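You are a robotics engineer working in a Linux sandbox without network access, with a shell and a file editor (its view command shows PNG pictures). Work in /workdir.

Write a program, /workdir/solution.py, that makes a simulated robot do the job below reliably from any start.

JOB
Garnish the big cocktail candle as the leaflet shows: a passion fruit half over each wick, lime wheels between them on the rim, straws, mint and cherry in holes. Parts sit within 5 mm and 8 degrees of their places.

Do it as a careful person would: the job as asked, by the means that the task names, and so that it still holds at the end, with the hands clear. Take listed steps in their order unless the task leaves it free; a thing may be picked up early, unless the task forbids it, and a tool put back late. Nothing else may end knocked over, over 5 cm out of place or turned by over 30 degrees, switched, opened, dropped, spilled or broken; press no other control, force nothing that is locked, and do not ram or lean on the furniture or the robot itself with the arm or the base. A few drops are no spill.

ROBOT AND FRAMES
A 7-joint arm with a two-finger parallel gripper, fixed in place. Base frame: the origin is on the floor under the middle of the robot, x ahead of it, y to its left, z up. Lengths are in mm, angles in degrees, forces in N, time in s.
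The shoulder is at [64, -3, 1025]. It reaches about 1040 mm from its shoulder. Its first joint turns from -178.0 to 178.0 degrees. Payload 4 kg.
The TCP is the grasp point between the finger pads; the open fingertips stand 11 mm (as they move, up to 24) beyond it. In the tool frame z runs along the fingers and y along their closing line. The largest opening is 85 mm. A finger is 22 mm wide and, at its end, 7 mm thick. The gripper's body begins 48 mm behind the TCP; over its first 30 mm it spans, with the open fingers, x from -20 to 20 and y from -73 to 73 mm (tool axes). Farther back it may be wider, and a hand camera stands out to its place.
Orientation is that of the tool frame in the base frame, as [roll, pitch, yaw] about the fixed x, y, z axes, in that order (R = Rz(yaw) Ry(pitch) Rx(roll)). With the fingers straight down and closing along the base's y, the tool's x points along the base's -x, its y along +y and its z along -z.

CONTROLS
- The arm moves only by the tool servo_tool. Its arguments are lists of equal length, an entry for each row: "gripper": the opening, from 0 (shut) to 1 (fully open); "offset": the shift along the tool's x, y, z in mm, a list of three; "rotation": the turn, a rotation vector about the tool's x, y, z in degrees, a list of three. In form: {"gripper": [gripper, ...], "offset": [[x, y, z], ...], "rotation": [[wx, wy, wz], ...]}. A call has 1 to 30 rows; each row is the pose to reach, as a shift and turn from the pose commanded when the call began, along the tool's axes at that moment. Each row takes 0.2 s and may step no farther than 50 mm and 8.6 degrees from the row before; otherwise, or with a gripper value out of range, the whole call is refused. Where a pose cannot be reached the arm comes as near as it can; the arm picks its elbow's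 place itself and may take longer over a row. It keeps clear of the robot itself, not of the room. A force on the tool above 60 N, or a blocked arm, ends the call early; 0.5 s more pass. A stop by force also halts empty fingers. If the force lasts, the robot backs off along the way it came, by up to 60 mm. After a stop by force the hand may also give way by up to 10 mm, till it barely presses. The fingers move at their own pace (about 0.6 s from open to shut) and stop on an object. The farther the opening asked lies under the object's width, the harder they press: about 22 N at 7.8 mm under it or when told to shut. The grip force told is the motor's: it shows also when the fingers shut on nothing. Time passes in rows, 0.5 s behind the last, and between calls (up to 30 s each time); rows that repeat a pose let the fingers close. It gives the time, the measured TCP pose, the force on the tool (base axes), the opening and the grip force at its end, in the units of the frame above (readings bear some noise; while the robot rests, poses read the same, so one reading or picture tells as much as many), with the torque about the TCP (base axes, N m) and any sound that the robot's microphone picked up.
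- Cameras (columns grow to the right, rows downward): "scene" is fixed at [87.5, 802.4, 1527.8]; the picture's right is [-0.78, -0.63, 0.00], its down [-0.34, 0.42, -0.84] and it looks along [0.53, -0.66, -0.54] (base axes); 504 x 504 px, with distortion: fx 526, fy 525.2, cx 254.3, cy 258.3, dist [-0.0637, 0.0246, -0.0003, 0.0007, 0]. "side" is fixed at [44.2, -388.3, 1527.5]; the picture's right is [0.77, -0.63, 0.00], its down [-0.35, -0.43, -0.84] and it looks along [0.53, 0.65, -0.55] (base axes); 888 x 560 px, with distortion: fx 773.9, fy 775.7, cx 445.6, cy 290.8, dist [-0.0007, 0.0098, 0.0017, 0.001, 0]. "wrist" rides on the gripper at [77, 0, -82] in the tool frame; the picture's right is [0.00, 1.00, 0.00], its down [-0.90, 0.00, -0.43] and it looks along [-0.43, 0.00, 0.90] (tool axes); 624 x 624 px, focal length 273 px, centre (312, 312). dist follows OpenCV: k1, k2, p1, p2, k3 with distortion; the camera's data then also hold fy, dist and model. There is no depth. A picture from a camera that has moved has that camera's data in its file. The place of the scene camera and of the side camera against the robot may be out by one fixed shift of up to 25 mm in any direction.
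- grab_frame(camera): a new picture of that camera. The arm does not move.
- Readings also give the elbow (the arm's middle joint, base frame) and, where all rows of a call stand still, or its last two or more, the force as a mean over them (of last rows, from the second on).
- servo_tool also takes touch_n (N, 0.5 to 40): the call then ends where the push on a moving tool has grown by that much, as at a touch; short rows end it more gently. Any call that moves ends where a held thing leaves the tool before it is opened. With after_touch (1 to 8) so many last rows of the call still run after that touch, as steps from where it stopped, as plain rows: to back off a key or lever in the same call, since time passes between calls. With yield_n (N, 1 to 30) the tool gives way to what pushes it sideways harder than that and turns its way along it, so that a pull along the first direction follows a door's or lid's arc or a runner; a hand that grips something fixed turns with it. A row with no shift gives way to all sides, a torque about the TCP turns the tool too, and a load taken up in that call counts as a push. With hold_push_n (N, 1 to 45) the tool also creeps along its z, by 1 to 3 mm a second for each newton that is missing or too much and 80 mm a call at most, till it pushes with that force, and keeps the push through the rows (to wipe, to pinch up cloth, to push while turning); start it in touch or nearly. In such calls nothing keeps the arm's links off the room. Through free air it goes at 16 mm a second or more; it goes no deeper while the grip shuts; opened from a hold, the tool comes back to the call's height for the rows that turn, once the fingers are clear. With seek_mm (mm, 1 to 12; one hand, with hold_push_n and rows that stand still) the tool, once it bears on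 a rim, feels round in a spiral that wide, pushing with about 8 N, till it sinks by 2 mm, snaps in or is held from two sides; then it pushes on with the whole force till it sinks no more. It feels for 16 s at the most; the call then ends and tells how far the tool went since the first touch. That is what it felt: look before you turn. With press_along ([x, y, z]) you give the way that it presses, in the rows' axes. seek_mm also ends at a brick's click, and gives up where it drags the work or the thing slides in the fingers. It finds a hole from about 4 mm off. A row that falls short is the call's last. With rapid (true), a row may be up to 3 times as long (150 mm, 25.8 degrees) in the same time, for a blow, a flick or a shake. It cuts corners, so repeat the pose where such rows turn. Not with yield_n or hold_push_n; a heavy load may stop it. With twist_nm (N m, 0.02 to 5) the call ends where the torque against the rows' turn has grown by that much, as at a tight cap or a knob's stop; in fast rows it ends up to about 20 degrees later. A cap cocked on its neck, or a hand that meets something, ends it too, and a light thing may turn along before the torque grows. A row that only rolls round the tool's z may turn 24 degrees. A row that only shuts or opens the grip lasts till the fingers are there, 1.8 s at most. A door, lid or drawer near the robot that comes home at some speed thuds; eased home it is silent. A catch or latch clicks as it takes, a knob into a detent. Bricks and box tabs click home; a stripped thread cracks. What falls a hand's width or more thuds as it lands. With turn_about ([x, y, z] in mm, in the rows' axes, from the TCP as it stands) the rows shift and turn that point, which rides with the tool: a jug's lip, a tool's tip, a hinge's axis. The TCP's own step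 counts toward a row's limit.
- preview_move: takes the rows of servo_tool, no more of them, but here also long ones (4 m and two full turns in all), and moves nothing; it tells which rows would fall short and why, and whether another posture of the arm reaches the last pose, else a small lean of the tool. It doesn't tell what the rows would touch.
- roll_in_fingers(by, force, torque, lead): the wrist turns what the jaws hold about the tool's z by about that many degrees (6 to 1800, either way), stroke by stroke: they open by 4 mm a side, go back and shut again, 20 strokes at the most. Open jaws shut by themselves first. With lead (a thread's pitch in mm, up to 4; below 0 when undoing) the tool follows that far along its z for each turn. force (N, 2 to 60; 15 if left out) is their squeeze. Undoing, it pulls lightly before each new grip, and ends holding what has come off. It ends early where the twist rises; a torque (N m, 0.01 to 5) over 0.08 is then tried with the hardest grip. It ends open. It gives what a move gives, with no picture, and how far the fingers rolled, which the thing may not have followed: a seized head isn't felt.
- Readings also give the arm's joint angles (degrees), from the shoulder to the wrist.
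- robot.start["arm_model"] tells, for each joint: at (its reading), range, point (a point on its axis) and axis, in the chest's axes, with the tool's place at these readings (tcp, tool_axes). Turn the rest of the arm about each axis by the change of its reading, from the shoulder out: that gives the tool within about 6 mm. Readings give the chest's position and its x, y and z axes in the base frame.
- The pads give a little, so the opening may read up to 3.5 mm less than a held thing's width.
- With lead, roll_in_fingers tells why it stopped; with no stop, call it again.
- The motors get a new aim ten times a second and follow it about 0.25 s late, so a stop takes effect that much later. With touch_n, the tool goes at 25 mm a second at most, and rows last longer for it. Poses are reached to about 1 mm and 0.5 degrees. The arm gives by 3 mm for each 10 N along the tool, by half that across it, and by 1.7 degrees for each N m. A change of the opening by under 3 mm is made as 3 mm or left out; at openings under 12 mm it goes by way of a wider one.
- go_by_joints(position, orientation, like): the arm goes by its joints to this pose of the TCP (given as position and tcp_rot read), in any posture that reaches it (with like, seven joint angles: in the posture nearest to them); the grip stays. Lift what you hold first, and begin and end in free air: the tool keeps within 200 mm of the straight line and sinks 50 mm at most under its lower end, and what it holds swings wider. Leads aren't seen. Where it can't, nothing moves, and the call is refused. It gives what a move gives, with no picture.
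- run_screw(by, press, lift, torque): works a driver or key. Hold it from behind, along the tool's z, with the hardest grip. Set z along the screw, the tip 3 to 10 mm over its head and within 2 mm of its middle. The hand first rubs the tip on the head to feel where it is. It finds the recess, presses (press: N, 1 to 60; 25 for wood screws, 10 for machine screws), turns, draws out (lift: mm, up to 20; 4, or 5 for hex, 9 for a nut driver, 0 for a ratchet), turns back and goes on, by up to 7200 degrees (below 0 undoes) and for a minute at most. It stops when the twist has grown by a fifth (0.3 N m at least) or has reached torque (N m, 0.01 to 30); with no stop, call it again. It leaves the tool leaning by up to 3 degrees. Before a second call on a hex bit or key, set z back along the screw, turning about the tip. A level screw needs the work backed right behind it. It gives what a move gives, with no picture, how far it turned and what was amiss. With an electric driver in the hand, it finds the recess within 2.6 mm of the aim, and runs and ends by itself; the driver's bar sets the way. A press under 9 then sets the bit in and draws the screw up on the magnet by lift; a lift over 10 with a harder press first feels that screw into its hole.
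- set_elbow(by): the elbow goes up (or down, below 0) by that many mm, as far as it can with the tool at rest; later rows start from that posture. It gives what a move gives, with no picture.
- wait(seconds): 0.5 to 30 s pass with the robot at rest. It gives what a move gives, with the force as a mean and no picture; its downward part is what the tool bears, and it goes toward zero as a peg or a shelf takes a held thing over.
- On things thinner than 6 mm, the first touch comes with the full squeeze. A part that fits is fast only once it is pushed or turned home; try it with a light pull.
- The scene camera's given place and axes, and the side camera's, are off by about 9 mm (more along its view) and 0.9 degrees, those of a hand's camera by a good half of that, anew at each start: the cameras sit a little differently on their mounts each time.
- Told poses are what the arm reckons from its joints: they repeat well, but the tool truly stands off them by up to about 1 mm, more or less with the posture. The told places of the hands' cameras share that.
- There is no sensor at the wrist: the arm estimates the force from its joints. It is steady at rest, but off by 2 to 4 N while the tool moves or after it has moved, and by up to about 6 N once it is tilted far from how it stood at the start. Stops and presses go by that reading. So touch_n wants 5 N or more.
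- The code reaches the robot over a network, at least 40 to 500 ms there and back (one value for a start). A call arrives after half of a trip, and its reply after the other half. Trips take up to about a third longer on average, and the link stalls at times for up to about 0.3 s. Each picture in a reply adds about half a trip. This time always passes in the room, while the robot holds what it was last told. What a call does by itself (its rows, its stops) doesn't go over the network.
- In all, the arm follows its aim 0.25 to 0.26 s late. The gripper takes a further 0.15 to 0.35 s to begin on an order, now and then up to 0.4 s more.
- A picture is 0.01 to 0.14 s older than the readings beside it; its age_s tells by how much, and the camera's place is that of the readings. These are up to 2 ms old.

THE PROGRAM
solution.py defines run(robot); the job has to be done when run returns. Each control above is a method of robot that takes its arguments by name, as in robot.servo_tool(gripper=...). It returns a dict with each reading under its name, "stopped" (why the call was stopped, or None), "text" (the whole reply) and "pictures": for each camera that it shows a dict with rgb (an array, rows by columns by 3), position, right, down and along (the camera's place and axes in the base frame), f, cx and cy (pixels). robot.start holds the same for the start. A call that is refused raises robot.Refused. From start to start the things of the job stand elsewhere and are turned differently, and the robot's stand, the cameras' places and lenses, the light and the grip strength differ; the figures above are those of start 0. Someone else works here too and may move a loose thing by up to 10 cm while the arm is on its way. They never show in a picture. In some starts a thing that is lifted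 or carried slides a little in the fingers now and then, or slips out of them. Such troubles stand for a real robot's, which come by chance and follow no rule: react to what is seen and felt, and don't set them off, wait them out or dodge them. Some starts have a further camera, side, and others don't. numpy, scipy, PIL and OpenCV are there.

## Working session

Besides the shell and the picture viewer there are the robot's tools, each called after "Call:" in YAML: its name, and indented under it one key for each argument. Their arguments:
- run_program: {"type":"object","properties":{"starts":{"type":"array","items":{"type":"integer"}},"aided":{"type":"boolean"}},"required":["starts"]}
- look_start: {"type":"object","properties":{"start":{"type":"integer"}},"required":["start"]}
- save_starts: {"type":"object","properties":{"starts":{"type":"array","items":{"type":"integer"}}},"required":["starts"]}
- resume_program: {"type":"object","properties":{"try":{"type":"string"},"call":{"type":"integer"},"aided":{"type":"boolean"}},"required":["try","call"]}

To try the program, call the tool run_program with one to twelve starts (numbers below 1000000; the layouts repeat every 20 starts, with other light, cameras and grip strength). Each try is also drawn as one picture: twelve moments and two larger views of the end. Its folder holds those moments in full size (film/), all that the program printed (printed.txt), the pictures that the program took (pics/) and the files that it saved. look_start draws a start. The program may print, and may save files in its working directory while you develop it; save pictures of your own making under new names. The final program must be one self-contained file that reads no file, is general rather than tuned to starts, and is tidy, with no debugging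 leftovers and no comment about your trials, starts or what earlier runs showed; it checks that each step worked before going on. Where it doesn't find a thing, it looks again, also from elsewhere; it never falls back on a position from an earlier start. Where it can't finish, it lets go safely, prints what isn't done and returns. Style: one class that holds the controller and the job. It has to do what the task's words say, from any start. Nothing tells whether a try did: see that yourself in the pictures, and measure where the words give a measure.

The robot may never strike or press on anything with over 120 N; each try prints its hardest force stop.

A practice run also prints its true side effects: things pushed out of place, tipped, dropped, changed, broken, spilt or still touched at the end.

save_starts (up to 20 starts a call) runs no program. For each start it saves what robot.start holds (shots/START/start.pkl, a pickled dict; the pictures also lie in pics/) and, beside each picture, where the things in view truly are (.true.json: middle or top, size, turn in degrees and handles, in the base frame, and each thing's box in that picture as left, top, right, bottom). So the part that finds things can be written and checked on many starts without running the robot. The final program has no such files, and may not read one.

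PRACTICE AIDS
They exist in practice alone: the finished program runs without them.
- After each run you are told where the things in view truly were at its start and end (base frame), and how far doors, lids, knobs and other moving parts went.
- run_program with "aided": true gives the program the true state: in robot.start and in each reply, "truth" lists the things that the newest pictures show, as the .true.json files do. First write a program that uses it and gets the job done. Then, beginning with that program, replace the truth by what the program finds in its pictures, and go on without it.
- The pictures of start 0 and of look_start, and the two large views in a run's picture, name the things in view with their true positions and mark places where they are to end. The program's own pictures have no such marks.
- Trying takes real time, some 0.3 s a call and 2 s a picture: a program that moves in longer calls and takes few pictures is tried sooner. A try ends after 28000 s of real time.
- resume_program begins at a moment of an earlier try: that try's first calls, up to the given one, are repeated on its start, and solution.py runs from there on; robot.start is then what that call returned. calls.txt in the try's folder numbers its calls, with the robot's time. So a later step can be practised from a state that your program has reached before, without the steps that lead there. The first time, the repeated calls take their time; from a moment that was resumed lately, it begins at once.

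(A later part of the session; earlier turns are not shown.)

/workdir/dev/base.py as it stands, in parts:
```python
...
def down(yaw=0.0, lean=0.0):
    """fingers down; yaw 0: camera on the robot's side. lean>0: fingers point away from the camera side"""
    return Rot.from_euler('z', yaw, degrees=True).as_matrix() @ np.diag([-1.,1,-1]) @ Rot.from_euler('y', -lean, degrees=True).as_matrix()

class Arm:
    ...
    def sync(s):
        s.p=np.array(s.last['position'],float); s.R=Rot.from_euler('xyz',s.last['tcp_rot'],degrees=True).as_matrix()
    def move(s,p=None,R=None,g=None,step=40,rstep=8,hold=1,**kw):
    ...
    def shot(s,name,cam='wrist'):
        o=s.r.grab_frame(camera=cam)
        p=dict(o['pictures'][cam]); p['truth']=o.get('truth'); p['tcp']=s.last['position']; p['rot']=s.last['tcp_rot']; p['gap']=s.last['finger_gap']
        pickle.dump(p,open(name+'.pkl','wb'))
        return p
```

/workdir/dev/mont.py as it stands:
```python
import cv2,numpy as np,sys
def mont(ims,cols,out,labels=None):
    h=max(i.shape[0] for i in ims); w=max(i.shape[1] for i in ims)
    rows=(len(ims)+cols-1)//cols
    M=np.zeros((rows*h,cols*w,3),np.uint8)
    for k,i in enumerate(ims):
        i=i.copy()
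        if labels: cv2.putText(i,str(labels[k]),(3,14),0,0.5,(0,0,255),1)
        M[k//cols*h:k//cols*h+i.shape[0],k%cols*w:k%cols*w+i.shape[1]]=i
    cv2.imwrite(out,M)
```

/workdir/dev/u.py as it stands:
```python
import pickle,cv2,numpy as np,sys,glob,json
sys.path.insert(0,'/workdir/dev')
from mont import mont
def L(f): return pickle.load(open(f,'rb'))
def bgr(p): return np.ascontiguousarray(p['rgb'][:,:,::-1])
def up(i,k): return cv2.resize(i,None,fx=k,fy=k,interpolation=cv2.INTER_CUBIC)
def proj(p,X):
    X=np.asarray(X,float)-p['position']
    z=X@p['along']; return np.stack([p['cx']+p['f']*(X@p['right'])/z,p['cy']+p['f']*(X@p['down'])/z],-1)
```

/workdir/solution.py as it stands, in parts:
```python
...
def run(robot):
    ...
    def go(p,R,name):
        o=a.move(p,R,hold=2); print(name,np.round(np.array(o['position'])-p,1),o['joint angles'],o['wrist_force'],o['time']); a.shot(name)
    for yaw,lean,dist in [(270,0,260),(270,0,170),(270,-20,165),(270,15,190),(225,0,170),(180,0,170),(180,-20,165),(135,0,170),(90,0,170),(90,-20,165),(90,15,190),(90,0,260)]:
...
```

View /workdir/dev/a.png

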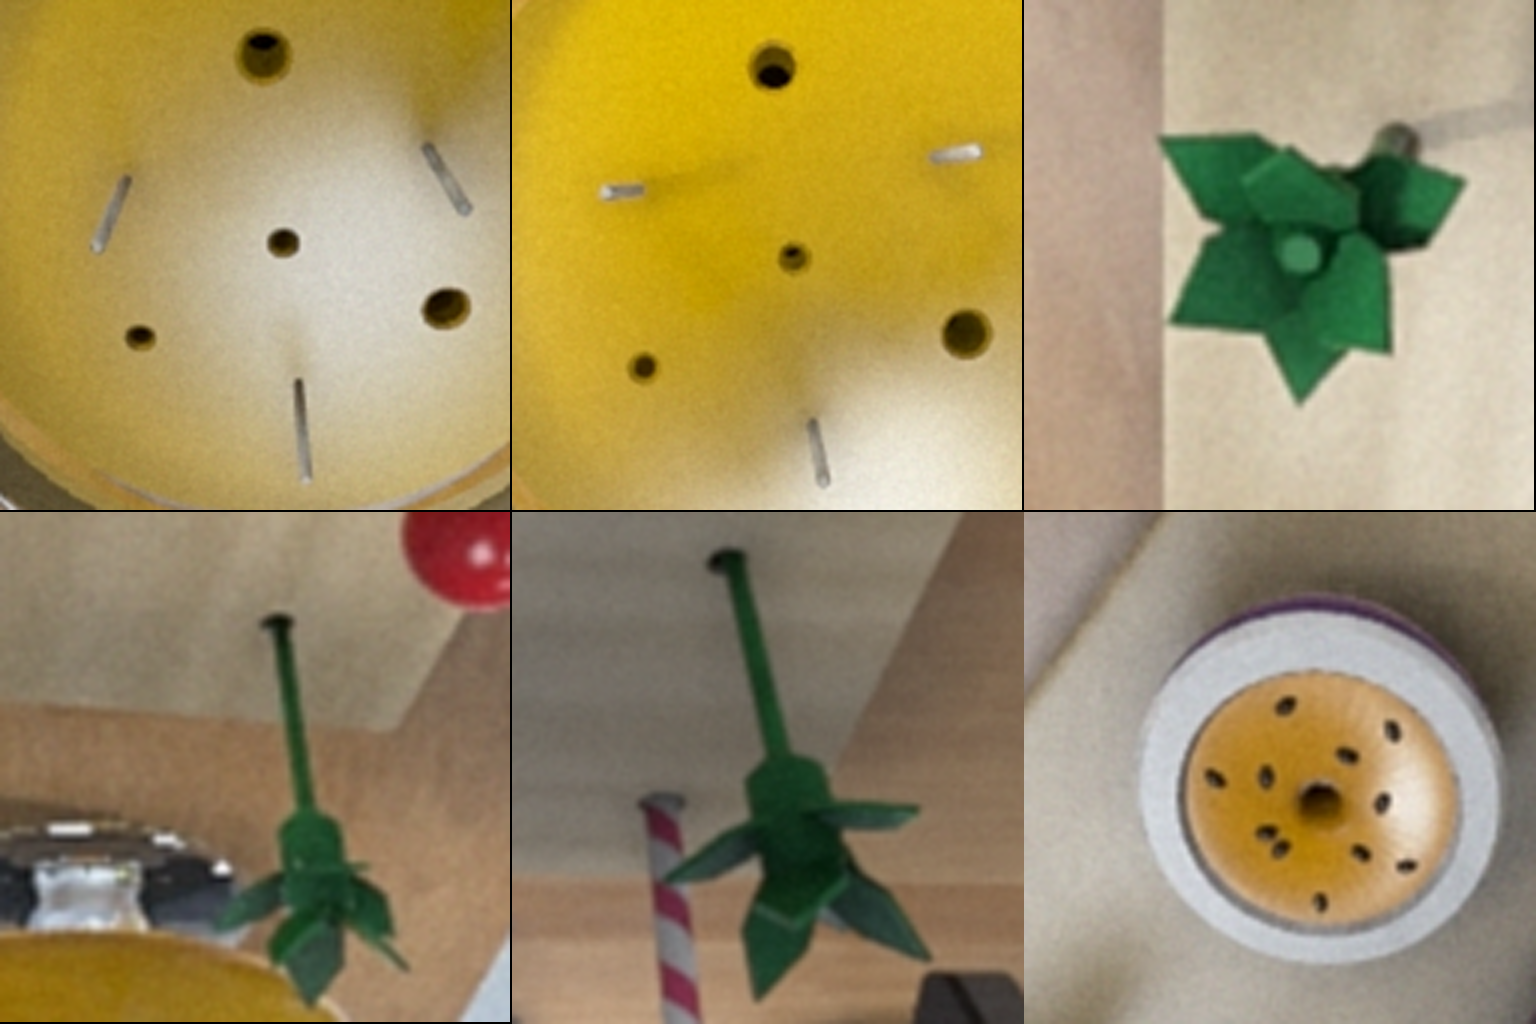

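```bash
cd /workdir; cat >> dev/u.py <<'E'
from scipy.spatial.transform import Rotation as Rot
from scipy.optimize import least_squares
from scipy.ndimage import map_coordinates, gaussian_filter, gaussian_filter1d
np.set_printoptions(precision=2,suppress=True,linewidth=170)
class Cam:
    def __init__(s,p,m=np.zeros(6)):
        A=np.stack([p['right'],p['down'],p['along']],1); u,_,v=np.linalg.svd(A); A=u@v
        s.o=p['position']+A@m[:3]; s.A=A@Rot.from_rotvec(np.radians(m[3:6])).as_matrix(); s.f=p['f']*(1+(m[6] if len(m)>6 else 0)); s.c=np.array([p['cx'],p['cy']])-0.5
    def px(s,X):
        Y=(np.asarray(X,float)-s.o)@s.A; return s.c+s.f*Y[...,:2]/Y[...,2:]
    def ray(s,u):
        u=(np.asarray(u,float)-s.c)/s.f; return np.concatenate([u,np.ones(u.shape[:-1]+(1,))],-1)@s.A.T
    def on(s,u,z):
        r=s.ray(u); return s.o+r*((z-s.o[2])/r[...,2:])
def samp(I,u): return map_coordinates(I,[u[...,1],u[...,0]],order=1,mode='nearest')
E
cat > dev/ba.py <<'E'
from u import *
d=sys.argv[1]; 
P=[L(f) for f in sorted(glob.glob(d+'/c??.pkl'))]
t=[t for t in P[0]['truth'] if t['name'].startswith('big')][0]; c=np.array(t['centre']); yaw=t['yaw']
def holes(x):
    a=np.radians(x[3]+np.array([0,-90,30,150])); r=np.array([0,40,40,40])
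    return np.stack([x[0]+r*np.cos(a),x[1]+r*np.sin(a),x[2]+0*a],1)
H=holes([c[0],c[1],988,yaw]); m=np.zeros(6)
RAD=[3,3,5,5]
th=np.linspace(0,2*np.pi,32,endpoint=False); D=np.stack([np.cos(th),np.sin(th),0*th],1)
# blobs
obs=[]
for i,p in enumerate(P):
    R=gaussian_filter(p['rgb'][:,:,0].astype(float),1.0); bg=cv2.medianBlur(p['rgb'][:,:,0].copy(),31).astype(float)
    n,lab,st,ce=cv2.connectedComponentsWithStats((R<0.55*bg).astype(np.uint8))
    ce=ce[(st[:,4]>5)&(st[:,4]<400)&(st[:,4]>0.55*st[:,2]*st[:,3])]
    u=Cam(p).px(H); best=max(((np.linalg.norm((u+q-u[0])[:,None]-ce[None],axis=2).min(1).clip(0,8).sum()*-1,tuple(q)) for q in ce if np.linalg.norm(q-u[0])<25))
    v=u+np.array(best[1])-u[0]
    for k in range(4): obs.append((i,k,ce[np.linalg.norm(ce-v[k],axis=1).argmin()]))
def fit(obs,m,H):
    def f(x):
        C=[Cam(p,x[:6]) for p in P]; h=x[6:].reshape(4,3)
        return np.concatenate([C[i].px(h[k])-u for i,k,u in obs])
    r=least_squares(f,np.r_[m,H.ravel()],loss='soft_l1',f_scale=0.5); return r.x[:6],r.x[6:].reshape(4,3),r.fun.reshape(len(P),-1)
m,H,res=fit(obs,m,H); print(m,H,res.std())
for it in range(2):
    obs=[]; rr=[]
    for i,p in enumerate(P):
        C=Cam(p,m); I=p['rgb'][:,:,:2].astype(float).mean(2)
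        for k in range(4):
            h=H[k].copy()
            for j in range(3):
                r=np.arange(RAD[k]-1.5,RAD[k]+2.5,0.1)
                pr=samp(I,C.px(h+D[:,None]*r[None,:,None])); g=gaussian_filter1d(pr,3,axis=1,order=1,mode='nearest')
                bg=pr[:,-6:].mean(1,keepdims=True)
                e=r[len(r)-1-np.argmax((pr<0.8*bg)[:,::-1],1)]
                s=np.linalg.lstsq(np.c_[D[:,:2],th*0+1],e,rcond=None)[0]; h[:2]+=s[:2]
            obs.append((i,k,C.px(h))); rr.append(s[2])
    m,H,res=fit(obs,m,H)
print(m,'\n',H,res.std(),np.reshape(rr,(-1,4)).mean(0)); print(res)
v=H[1:]-H[0]; print(np.hypot(v[:,0],v[:,1]),np.degrees(np.arctan2(v[:,1],v[:,0]))-yaw,c)
pickle.dump((m,H),open(d+'/cal.pk','wb'))
E
cd dev; python3 ba.py ../runs/003_start2
```

```text
[-5.49 -1.27  2.99 -0.04 -0.3   0.07] [[480.32 106.41 977.47]
 [448.05  82.65 977.28]
 [516.92  90.23 977.21]
 [476.05 146.12 977.24]] 0.25456867406546513
[-5.35 -1.89  4.65 -0.22 -0.32 -0.05] 
 [[480.35 106.39 978.23]
 [448.31  82.74 977.88]
 [516.63  90.44 978.11]
 [476.01 145.72 978.09]] 0.24916954364210525 [3.32 3.32 5.23 5.2 ]
[[-0.13 -0.17 -0.16 -0.15 -0.17 -0.18 -0.1  -0.  ]
 [-0.26 -0.28 -0.18 -0.27 -0.17 -0.29 -0.08 -0.02]
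 [ 0.35  0.25  0.19  0.24 -0.16 -0.03  0.83 -0.05]
 [-0.08 -0.23 -0.02 -0.26  0.15  0.14 -0.17 -0.33]
 [ 0.13  0.23  0.18  0.14 -0.1   0.08  0.29  0.26]
 [-0.01  0.07 -0.14 -0.01 -0.38 -0.02  0.09 -0.22]
 [ 0.05 -0.24  0.15 -0.04  0.07  0.24  0.11  0.31]
 [ 0.06  0.07  0.38 -0.09  0.61 -0.19  0.16 -0.19]
 [ 0.09  0.03 -0.11  0.27 -0.33 -0.12  0.51  0.41]
 [-0.55 -0.19  0.12 -0.16 -0.43 -0.23 -0.02  0.06]
 [-0.02  0.15 -0.52  0.22 -0.44  0.31 -0.54  0.12]
 [ 0.56  0.16  0.33 -0.04  0.16  0.15  0.03  0.11]]
[39.81 39.63 39.56] [-89.56  30.26 150.3 ] [481. 107. 956.]
```

```bash
cd /workdir/dev; cat > ov.py <<'E'
from u import *
d='../runs/003_start2/'; m,H=L(d+'cal.pk'); yaw=-54+0.3
th=np.linspace(0,2*np.pi,200); D=np.stack([np.cos(th),np.sin(th),0*th],1)
def draw(im,u,k,off,col):
    cv2.polylines(im,[np.round(((u-off+0.5)*k-0.5)*16).astype(np.int32)],False,col,1,cv2.LINE_AA,4)
# unwrap rim: for candidate heights, radial darkness profile
P=[L(f) for f in sorted(glob.glob(d+'c??.pkl'))]
out=[]
for z in np.arange(995,1016,1.0):
    r=np.arange(70,88,0.25); acc=[]
    for p in P[1:11]:
        C=Cam(p,m); I=p['rgb'].astype(float).mean(2)
        acc.append(samp(I,C.px(np.r_[H[0,:2],z]+D[:,None]*r[None,:,None])))
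    a=np.concatenate(acc).mean(0); g=np.gradient(a); print(z,'%.1f@%.2f %.1f@%.2f'%(g.max(),r[g.argmax()],g.min(),r[g.argmin()]))
ims=[]
for n in ('c01','c03','c06'):
    p=L(d+n+'.pkl'); C=Cam(p,m); off=np.array([150,150]); k=2.5
    im=up(bgr(p)[150:440,150:480],k)
    for a in (90,210,330):
        q=H[0]+37*np.array([np.cos(np.radians(a+yaw)),np.sin(np.radians(a+yaw)),0])
        draw(im,C.px(np.array([q,[q[0],q[1],1012]])),k,off,(255,0,0))
    ims.append(im)
mont(ims,3,'a.png')
E
python3 ov.py
```

```text
995.0 2.5@82.00 -2.8@72.00
996.0 2.6@81.50 -2.4@71.50
997.0 2.9@81.00 -2.1@71.00
998.0 2.9@80.50 -2.0@70.50
999.0 3.0@80.00 -2.0@75.75
1000.0 4.8@77.75 -2.0@75.50
1001.0 6.4@77.50 -3.2@78.50
1002.0 5.5@77.00 -4.6@75.75
1003.0 5.9@76.50 -5.0@75.25
1004.0 4.0@76.00 -5.5@75.00
1005.0 3.9@77.50 -4.7@74.50
1006.0 3.2@72.50 -3.4@74.00
1007.0 2.4@71.75 -2.8@73.25
1008.0 2.4@76.00 -2.3@72.75
1009.0 2.1@75.75 -1.8@72.25
1010.0 1.7@70.00 -1.4@71.50
1011.0 1.4@77.25 -1.1@71.50
1012.0 1.3@77.00 -1.0@71.50
1013.0 1.2@77.00 -1.2@71.00
1014.0 1.1@77.00 -1.3@70.50
1015.0 1.0@77.00 -1.4@70.00
```

View /workdir/dev/a.png

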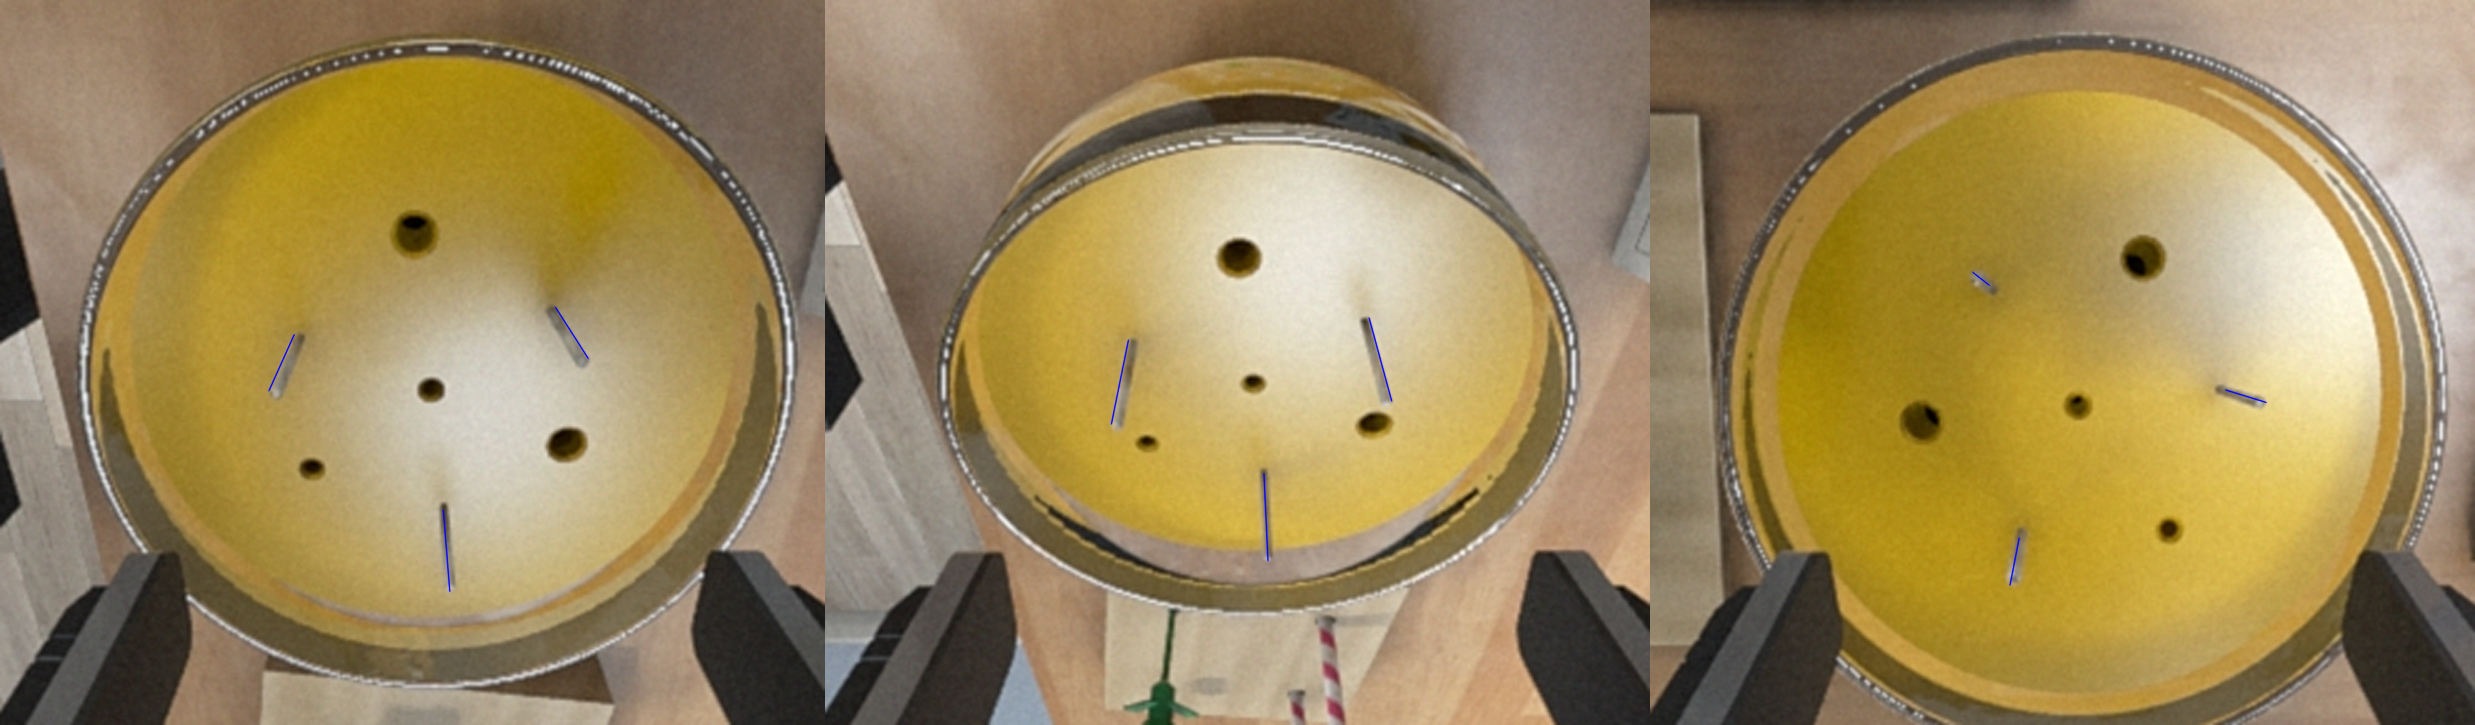

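```bash
cd /workdir/dev; cat > ov.py <<'E'
from u import *
d='../runs/003_start2/'; m,H=L(d+'cal.pk'); yaw=-54+0.3
th=np.linspace(0,2*np.pi,200); D=np.stack([np.cos(th),np.sin(th),0*th],1)
def draw(im,u,k,off,col):
    cv2.polylines(im,[np.round(((u-off+0.5)*k-0.5)*16).astype(np.int32)],False,col,1,cv2.LINE_AA,4)
P=[L(f) for f in sorted(glob.glob(d+'c??.pkl'))]
rows=[]
for n in (2,6,9,1,3):
    p=P[n]; C=Cam(p,m); r=np.arange(70,86,0.125); t=np.linspace(0,2*np.pi,1500); DD=np.stack([np.cos(t),np.sin(t),0*t],1)
    u=C.px(np.r_[H[0,:2],1003]+DD[None]*r[:,None,None]).astype(np.float32)
    im=cv2.remap(bgr(p),u[...,0],u[...,1],cv2.INTER_CUBIC)
    for q in (75,80): im[int((q-70)*8),::6]=(255,0,0)
    rows.append(im)
# wick
for a in (90,210,330):
    best=[]
    for dr in np.arange(35,37.1,0.1):
      for dt in np.arange(-1,1.01,0.1):
        e=np.array([np.cos(np.radians(a+yaw)),np.sin(np.radians(a+yaw)),0]); q=H[0]+dr*e+dt*np.cross([0,0,1],e); s=0
        for p in P:
            if 'F' not in p:
                I=p['rgb'].astype(float); F=gaussian_filter(I[...,0]-I[...,2],1.0)+gaussian_filter(I[...,0],1.0); p['F']=F; p['C']=Cam(p,m)
            s+=samp(p['F'],p['C'].px(q+np.arange(3,31,2)[:,None]*np.array([0,0,1]))).mean()
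        best.append((s,dr,dt))
    print(np.array(min(best)))
ims=[]
for n,X in (('b01',[480,375,929]),('b04',[414,375,929]),('b02',[546,375,929])):
    p=L(d+n+'.pkl'); C=Cam(p,m); X=np.array(X)+[-0.6,-0.6,0]; off=C.px(X).astype(int)-62; k=4
    im=up(bgr(p)[off[1]:off[1]+125,off[0]:off[0]+125],k)
    for r,dz in ((20.5,0),(15.5,0),(2.5,0)): draw(im,C.px(X+[0,0,dz]+r*D),k,off,(255,0,0))
    ims.append(im)
rows.append(np.hstack(ims)); ims=[]
for n,X in (('b01',[422,285,937]),('b04',[480,285,937]),('b02',[538,285,937])):
    p=L(d+n+'.pkl'); C=Cam(p,m); X=np.array(X)+[-0.6,-0.6,0]; off=C.px(X).astype(int)-50; k=5
    im=up(bgr(p)[off[1]:off[1]+100,off[0]:off[0]+100],k)
    for dx in (-3.5,3.5): draw(im,C.px(X+[dx,0,0]+24*D[:,[2,0,1]]),k,off,(255,0,0))
    for dy in (-2,2): draw(im,C.px(np.array([[400,X[1]+dy,935],[560,X[1]+dy,935]])),k,off,(0,0,255))
    ims.append(im)
rows.append(np.hstack(ims))
cv2.imwrite('a.png',np.vstack(rows))
E
python3 ov.py
```

```text
[2169.61   35.6    -0.1 ]
[2263.3   35.4    0.1]
[2253.85   35.7     0.1 ]
```

View /workdir/dev/a.png

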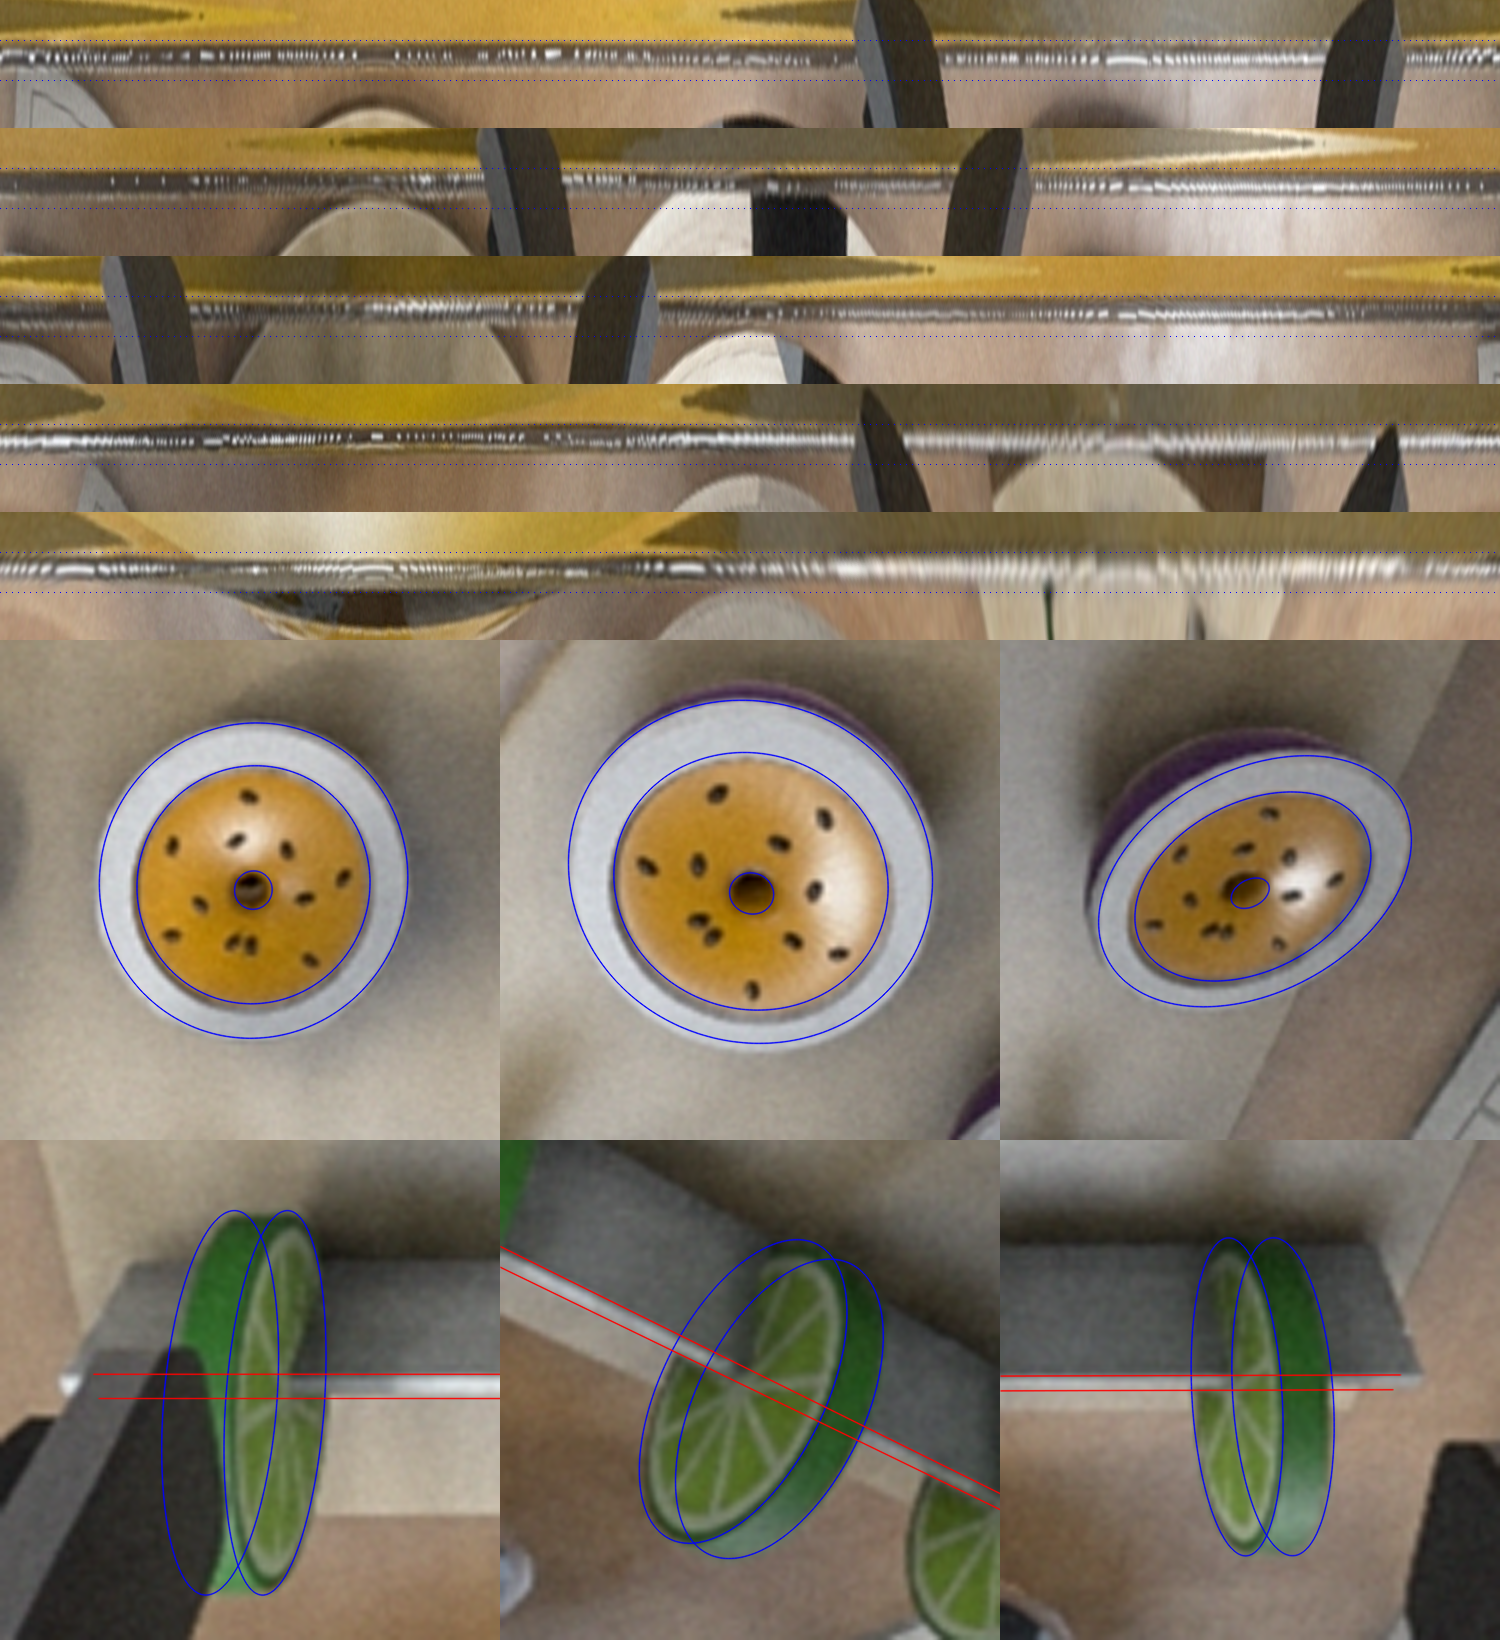

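```bash
cd /workdir; cat dev/base.py > solution.py; cat >> solution.py <<'E'
def run(robot):
    a=Arm(robot)
    T=list(robot.start['truth'])
    def get(n): return [t for t in T if t['name'].startswith(n)]
    OFF=np.array([-0.6,-0.6,0])
    C=np.array([480.35,106.4,978]); cy=-53.7
    def at(ang,r): return C+r*np.array([np.cos(np.radians(ang+cy)),np.sin(np.radians(ang+cy)),0])
    a.last=robot.go_by_joints(position=[400,0,1230],orientation=Rot.from_matrix(down(270)).as_euler('xyz',degrees=True).tolist(),like=[0,10,0,70,0,100,90]); a.sync()
    def rep(n):
        o=a.last; print(n,o['position'],o['wrist_force'],o['finger_gap'],o['finger_force'],o['time'],o['stopped'] or '')
    def exact(p,R=None,**kw):
        a.move(p,R,hold=2,**kw)
        e=np.array(p)-a.last['position']
        if np.abs(e).max()>0.25: a.move(a.p+e,hold=2)
        return a.p-np.array(p)
    def turn(y0,y1,p):
        n=int(abs(y1-y0)//150+1); p0=a.p.copy()
        for k in range(1,n+1): a.move(p0+(np.array(p)-p0)*k/n,down(y0+(y1-y0)*k/n))
    def job(name,src,ztcp,yaw,op,shut,dst,zend,yaw2,hover,rel):
        a.move([src[0],src[1],1100],down(yaw),g=op/85)
        exact([src[0],src[1],ztcp+45]); a.shot(name+'_0')
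        a.move(a.p-[0,0,45],step=10,touch_n=8); rep('down')
        a.move(g=shut/85,hold=5); rep('grip'); a.shot(name+'_1')
        a.move(a.p+[0,0,40],step=10); rep('lift')
        a.move([a.p[0],a.p[1],1130]); a.shot(name+'_2')
        turn(yaw,yaw2,[dst[0],dst[1],1130])
        exact([dst[0],dst[1],zend+hover]); rep('hover'); a.shot(name+'_3')
        a.move(a.p-[0,0,hover+3],step=3,touch_n=6); rep('in'); a.shot(name+'_4')
        a.move(g=rel/85,hold=4); rep('open')
        a.move(a.p+[0,0,30],step=10); a.shot(name+'_5')
        a.move([a.p[0],a.p[1],1130]); turn(yaw2,270,a.p)
        print([ (t['name'][:5],t['centre'],t['yaw'],t['tilt'],t['foot_top_z']) for t in robot.grab_frame(camera='wrist')['truth'] if np.hypot(*(np.array(t['centre'])-dst)[:2])<20])
    for k,ang in enumerate((90,210,330)):
        job('p%d'%k,get('passion')[k]['centre']+OFF,937,270,55,0,at(ang,36),978+29,270,42,52)
    for k,ang in enumerate((270,30,150)):
        y=(ang+cy)%180; y+=180 if y<110 else 0
        job('l%d'%k,get('lime')[k]['centre']+OFF,964,270,25,0,at(ang,77.5),1003+29,y,32,20)
    b=np.array(get('pick')[0]['centre']); 
    job('mi',get('mint')[0]['centre']+OFF,995,270,45,0,at(0,0),978+90-25,270,35,45)
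    job('ch',get('cherry')[0]['centre']+OFF,990,270,35,0,at(270,40),978+85-25,270-53.7,35,32)
    for k,ang in enumerate((30,150)):
        y=(ang+cy)%180; y+=180 if y<110 else 0
        job('s%d'%k,get('stri')[k]['centre']+OFF,1015,270,25,0,at(ang,40),978+109-24,y,35,20)
    a.move([C[0],C[1]-20,1150],down(270),g=1); a.shot('end')
E
```

```text
(no output)
```

Call:
run_program:
  starts: [2]
  aided: true

```text
start 2: the program ran to its end; ended at 296 s after 220 calls; force stops 0; side effects: none; picture: runs/004_start2/film.png
truly, at the start (base frame, mm): big cocktail candle middle [481.0, 107.0, 956.0], turned -54.0 degrees; passion fruit half middle [414.0, 375.0, 919.0], turned -90.0 degrees; passion fruit half middle [480.0, 375.0, 919.0], turned -90.0 degrees; passion fruit half middle [546.0, 375.0, 919.0], turned -90.0 degrees; lime wheel middle [422.0, 285.0, 937.0], turned -90.0 degrees; lime wheel middle [480.0, 285.0, 937.0], turned -90.0 degrees; lime wheel middle [538.0, 285.0, 937.0], turned -90.0 degrees; striped wax straw middle [524.0, -93.0, 961.0], turned -98.0 degrees; striped wax straw middle [513.0, -173.0, 961.0], turned -98.0 degrees; cherry pick middle [432.0, -163.0, 946.0], turned -98.0 degrees; mint sprig middle [443.0, -84.0, 955.0], turned -98.0 degrees; pick board middle [479.0, -128.0, 915.0], turned -98.0 degrees
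truly, at the end (base frame, mm): big cocktail candle middle [481.0, 107.0, 956.0], turned -54.0 degrees; passion fruit half middle [510.0, 127.0, 989.0], turned -88.0 degrees; passion fruit half middle [448.0, 121.0, 989.0], turned -91.0 degrees; passion fruit half middle [486.0, 70.0, 989.0], turned -92.0 degrees; lime wheel middle [418.0, 61.0, 1005.0], turned -144.0 degrees; lime wheel middle [552.0, 76.0, 1005.0], turned 156.0 degrees; lime wheel middle [471.0, 184.0, 1005.0], turned -84.0 degrees; striped wax straw middle [518.0, 91.0, 1005.0], turned 140.0 degrees; striped wax straw middle [485.0, 101.0, 999.0], turned -26.0 degrees; cherry pick middle [441.0, 99.0, 988.0], turned -68.0 degrees; mint sprig middle [451.0, 147.0, 999.0], turned -125.0 degrees; pick board middle [478.0, -123.0, 915.0], turned -99.0 degrees; fruit board middle [480.0, 330.0, 917.0], turned -90.0 degrees; garnish leaflet middle [710.0, 315.0, 1033.0], turned -90.0 degrees; steel pouring jug middle [809.0, 34.0, 978.0], turned 38.0 degrees; waxy teaspoon middle [721.0, -125.0, 907.0], turned -1.0 degrees
truly, parts that move: kitchen scale tare button slides from 0 (shut) to 2 (open) mm: -0 at the start, -0 to -0 on the way, -0 at the end
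as far along as the tool got
in [480.5, 105.3, 1067.0] [-1.2, -1.1, 1.1] 23.7 39.6 202.5 stopped in row 6: the force on the tool changed by as much as was asked; the commanded pose now lies on the row's line, as far along as the tool got
open [480.5, 105.3, 1067.1] [-1.2, -0.9, 0.3] 45.3 0.1 204.9 
[('big c', [481.0, 107.0, 956.0], -54.0, 0, [900.0, 1012.0])]
down [431.5, -163.8, 990.0] [0.4, 0.5, 1.7] 35.1 0.1 216.7 
grip [431.5, -163.9, 990.3] [0.5, 0.2, 1.8] 20.4 39.5 219.3 
lift [431.4, -163.7, 1029.9] [0.5, -0.2, -0.3] 20.4 40.0 221.3 
hover [448.4, 82.5, 1072.7] [-0.2, 0.4, 0.9] 20.1 39.7 227.8 
STOP stopped in row 6: the force on the tool changed by as much as was asked; the commanded pose now lies on the row's line, as far along as the tool got
in [448.6, 82.8, 1061.0] [-0.6, 0.4, 2.2] 20.1 39.9 229.9 stopped in row 6: the force on the tool changed by as much as was asked; the commanded pose now lies on the row's line, as far along as the tool got
open [448.6, 82.8, 1061.0] [-0.4, 0.2, 1.5] 32.4 0.0 232.1 
[('cherr', [441.0, 99.0, 988.0], -68.0, 78, [968.0, 1009.0])]
down [523.0, -93.1, 1015.1] [-0.5, -1.7, 0.6] 25.2 0.1 244.2 
grip [523.0, -93.1, 1015.1] [-0.1, -1.7, 0.2] 8.1 40.1 246.4 
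lift [522.9, -93.1, 1055.0] [-0.1, -0.6, -0.3] 8.1 39.8 248.2 
hover [517.3, 90.6, 1097.9] [0.2, -0.3, -0.1] 8.1 39.7 255.9 
STOP stopped in row 7: the force on the tool changed by as much as was asked; the commanded pose now lies on the row's line, as far along as the tool got
in [517.0, 89.9, 1085.2] [0.0, 0.0, 0.0] 8.1 39.8 258.1 stopped in row 7: the force on the tool changed by as much as was asked; the commanded pose now lies on the row's line, as far along as the tool got
open [517.5, 90.0, 1085.5] [0.2, -0.2, -0.3] 20.4 0.0 260.3 
[('strip', [518.0, 91.0, 1005.0], 140.0, 0, [950.0, 1060.0])]
down [511.7, -173.9, 1014.8] [-0.9, 0.9, -0.2] 25.5 0.1 274.3 
grip [511.7, -173.9, 1015.0] [-1.0, 0.9, 0.2] 8.1 39.5 276.7 
lift [512.2, -173.8, 1054.8] [-0.6, 0.7, -0.5] 8.1 39.9 278.5 
hover [476.0, 146.6, 1098.2] [0.3, -0.6, 1.0] 7.5 39.3 285.0 
STOP stopped in row 7: the force on the tool changed by as much as was asked; the commanded pose now lies on the row's line, as far along as the tool got
in [475.8, 146.3, 1086.8] [-0.3, -0.7, 0.8] 7.5 39.6 287.1 stopped in row 7: the force on the tool changed by as much as was asked; the commanded pose now lies on the row's line, as far along as the tool got
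open [475.8, 146.3, 1086.8] [-0.5, -0.4, 0.3] 20.4 0.0 289.4 
[]
```

```bash
cd /workdir; grep -v '^STOP' runs/004_start2/printed.txt | cut -c1-130 | head -44; python3 -c "
import sys; sys.path.insert(0,'dev')
from u import *
d='runs/004_start2/'
mont([up(bgr(L(d+n+'.pkl'))[240:540,190:440],1.3) for n in 'p0_1 p1_3 p1_4 l0_1 l0_3 l1_4 mi_1 mi_3 mi_4 ch_1 ch_3 ch_4 s0_1 s0_3 s0_4 s1_3 s1_4 s1_5'.split()],6,'dev/a.png')
"
```

```text
down [413.5, 374.6, 937.0] [-0.6, 0.5, -0.2] 55.2 0.0 14.0 
grip [413.5, 374.5, 937.2] [-0.4, 0.3, 0.0] 40.5 39.7 16.4 
lift [413.2, 374.4, 977.3] [0.0, 0.3, -0.9] 40.5 40.0 18.4 
hover [509.2, 127.9, 1048.8] [0.6, -0.6, 0.1] 40.5 40.0 24.2 
in [508.9, 127.1, 1006.9] [-0.4, -0.9, -0.1] 40.5 39.3 28.6 stopped in row 17: the force on the tool changed by as much as was ask
open [508.9, 127.1, 1006.9] [-0.5, -1.0, -0.2] 51.9 0.2 30.8 
[('passi', [509.0, 127.0, 989.0], -90.0, 0, [978.0, 999.0])]
down [480.0, 374.5, 937.5] [1.2, 0.0, 0.9] 55.2 0.0 41.9 
grip [480.0, 374.5, 937.8] [1.1, 0.0, 1.2] 40.5 39.8 44.2 
lift [480.0, 374.3, 977.6] [-0.4, -0.5, -1.2] 40.5 39.7 46.2 
hover [447.9, 120.5, 1049.0] [0.3, -0.6, -0.9] 40.5 39.2 53.1 
in [447.7, 120.2, 1007.7] [-0.1, -0.7, 0.7] 40.5 39.3 57.3 stopped in row 17: the force on the tool changed by as much as was aske
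open [447.7, 120.2, 1007.7] [0.5, -0.6, 0.2] 51.9 0.1 59.5 
[('passi', [448.0, 120.0, 989.0], -90.0, 0, [978.0, 999.0])]
down [545.2, 374.9, 936.7] [0.1, 0.3, 0.7] 55.2 0.1 71.8 
grip [545.3, 375.0, 937.1] [0.2, 0.1, 0.6] 40.5 39.7 74.0 
lift [545.6, 374.7, 977.2] [0.5, -0.6, 0.4] 40.5 38.8 75.8 
hover [484.7, 69.7, 1049.2] [0.4, 0.7, -1.5] 40.5 38.8 83.7 
in [484.9, 70.2, 1004.6] [0.0, 0.7, 1.0] 40.5 39.2 87.7 
open [484.8, 70.3, 1003.8] [-0.2, 0.9, 0.2] 51.9 0.0 89.7 
[('passi', [485.0, 70.0, 989.0], -90.0, 0, [978.0, 999.0])]
down [421.7, 284.5, 963.7] [0.7, 0.2, 0.6] 25.2 0.2 101.6 
grip [421.7, 284.5, 963.9] [0.6, 0.0, 0.6] 6.9 39.2 103.8 
lift [421.4, 284.1, 1004.1] [0.5, -0.7, 0.4] 6.9 39.2 105.6 
hover [417.6, 60.7, 1064.0] [0.7, -0.4, -0.4] 6.9 39.2 112.0 
in [417.7, 60.9, 1031.9] [0.0, -0.2, 0.6] 6.9 39.4 115.5 stopped in row 13: the force on the tool changed by as much as was asked;
open [417.8, 60.9, 1031.9] [0.0, -0.3, 0.5] 20.1 0.0 117.8 
[('lime ', [418.0, 61.0, 1005.0], -144.0, 0, [981.0, 1029.0])]
down [479.9, 284.6, 964.1] [0.6, -0.8, 0.0] 24.9 0.1 130.8 
grip [479.9, 284.6, 964.2] [0.4, -1.1, 0.0] 7.2 39.6 133.1 
lift [480.2, 284.8, 1004.1] [0.3, 0.1, 0.3] 7.2 39.7 134.9 
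hover [551.1, 75.1, 1064.2] [-0.7, -0.2, 0.4] 7.2 39.5 143.3 
in [551.8, 75.3, 1032.1] [-1.4, 0.4, 5.9] 7.2 38.9 146.7 
open [551.8, 75.4, 1032.2] [-0.6, 0.6, -0.1] 20.1 0.1 149.5 
[('lime ', [552.0, 76.0, 1005.0], 156.0, 4, [980.0, 1031.0])]
down [537.8, 284.5, 964.2] [0.2, -0.4, 1.7] 24.9 0.0 162.9 
grip [537.8, 284.5, 964.2] [0.3, -0.6, 1.7] 6.9 39.9 165.1 
lift [537.5, 284.3, 1004.6] [-0.2, -0.1, -1.3] 6.9 39.8 166.8 
hover [471.1, 183.5, 1063.7] [-0.3, -1.0, -0.2] 6.9 39.7 172.9 
in [471.0, 183.9, 1034.6] [0.1, -0.5, 1.6] 6.9 39.7 176.2 stopped in row 13: the force on the tool changed by as much as was asked
open [471.1, 184.0, 1034.6] [0.4, -0.2, 0.7] 20.1 0.0 178.6 
[('lime ', [471.0, 184.0, 1005.0], -84.0, 0, [981.0, 1029.0])]
down [442.6, -85.3, 994.7] [0.2, -0.8, -0.3] 44.7 0.1 190.3 
grip [442.7, -85.6, 995.2] [-0.5, -2.0, 0.0] 26.7 40.4 192.5 
```

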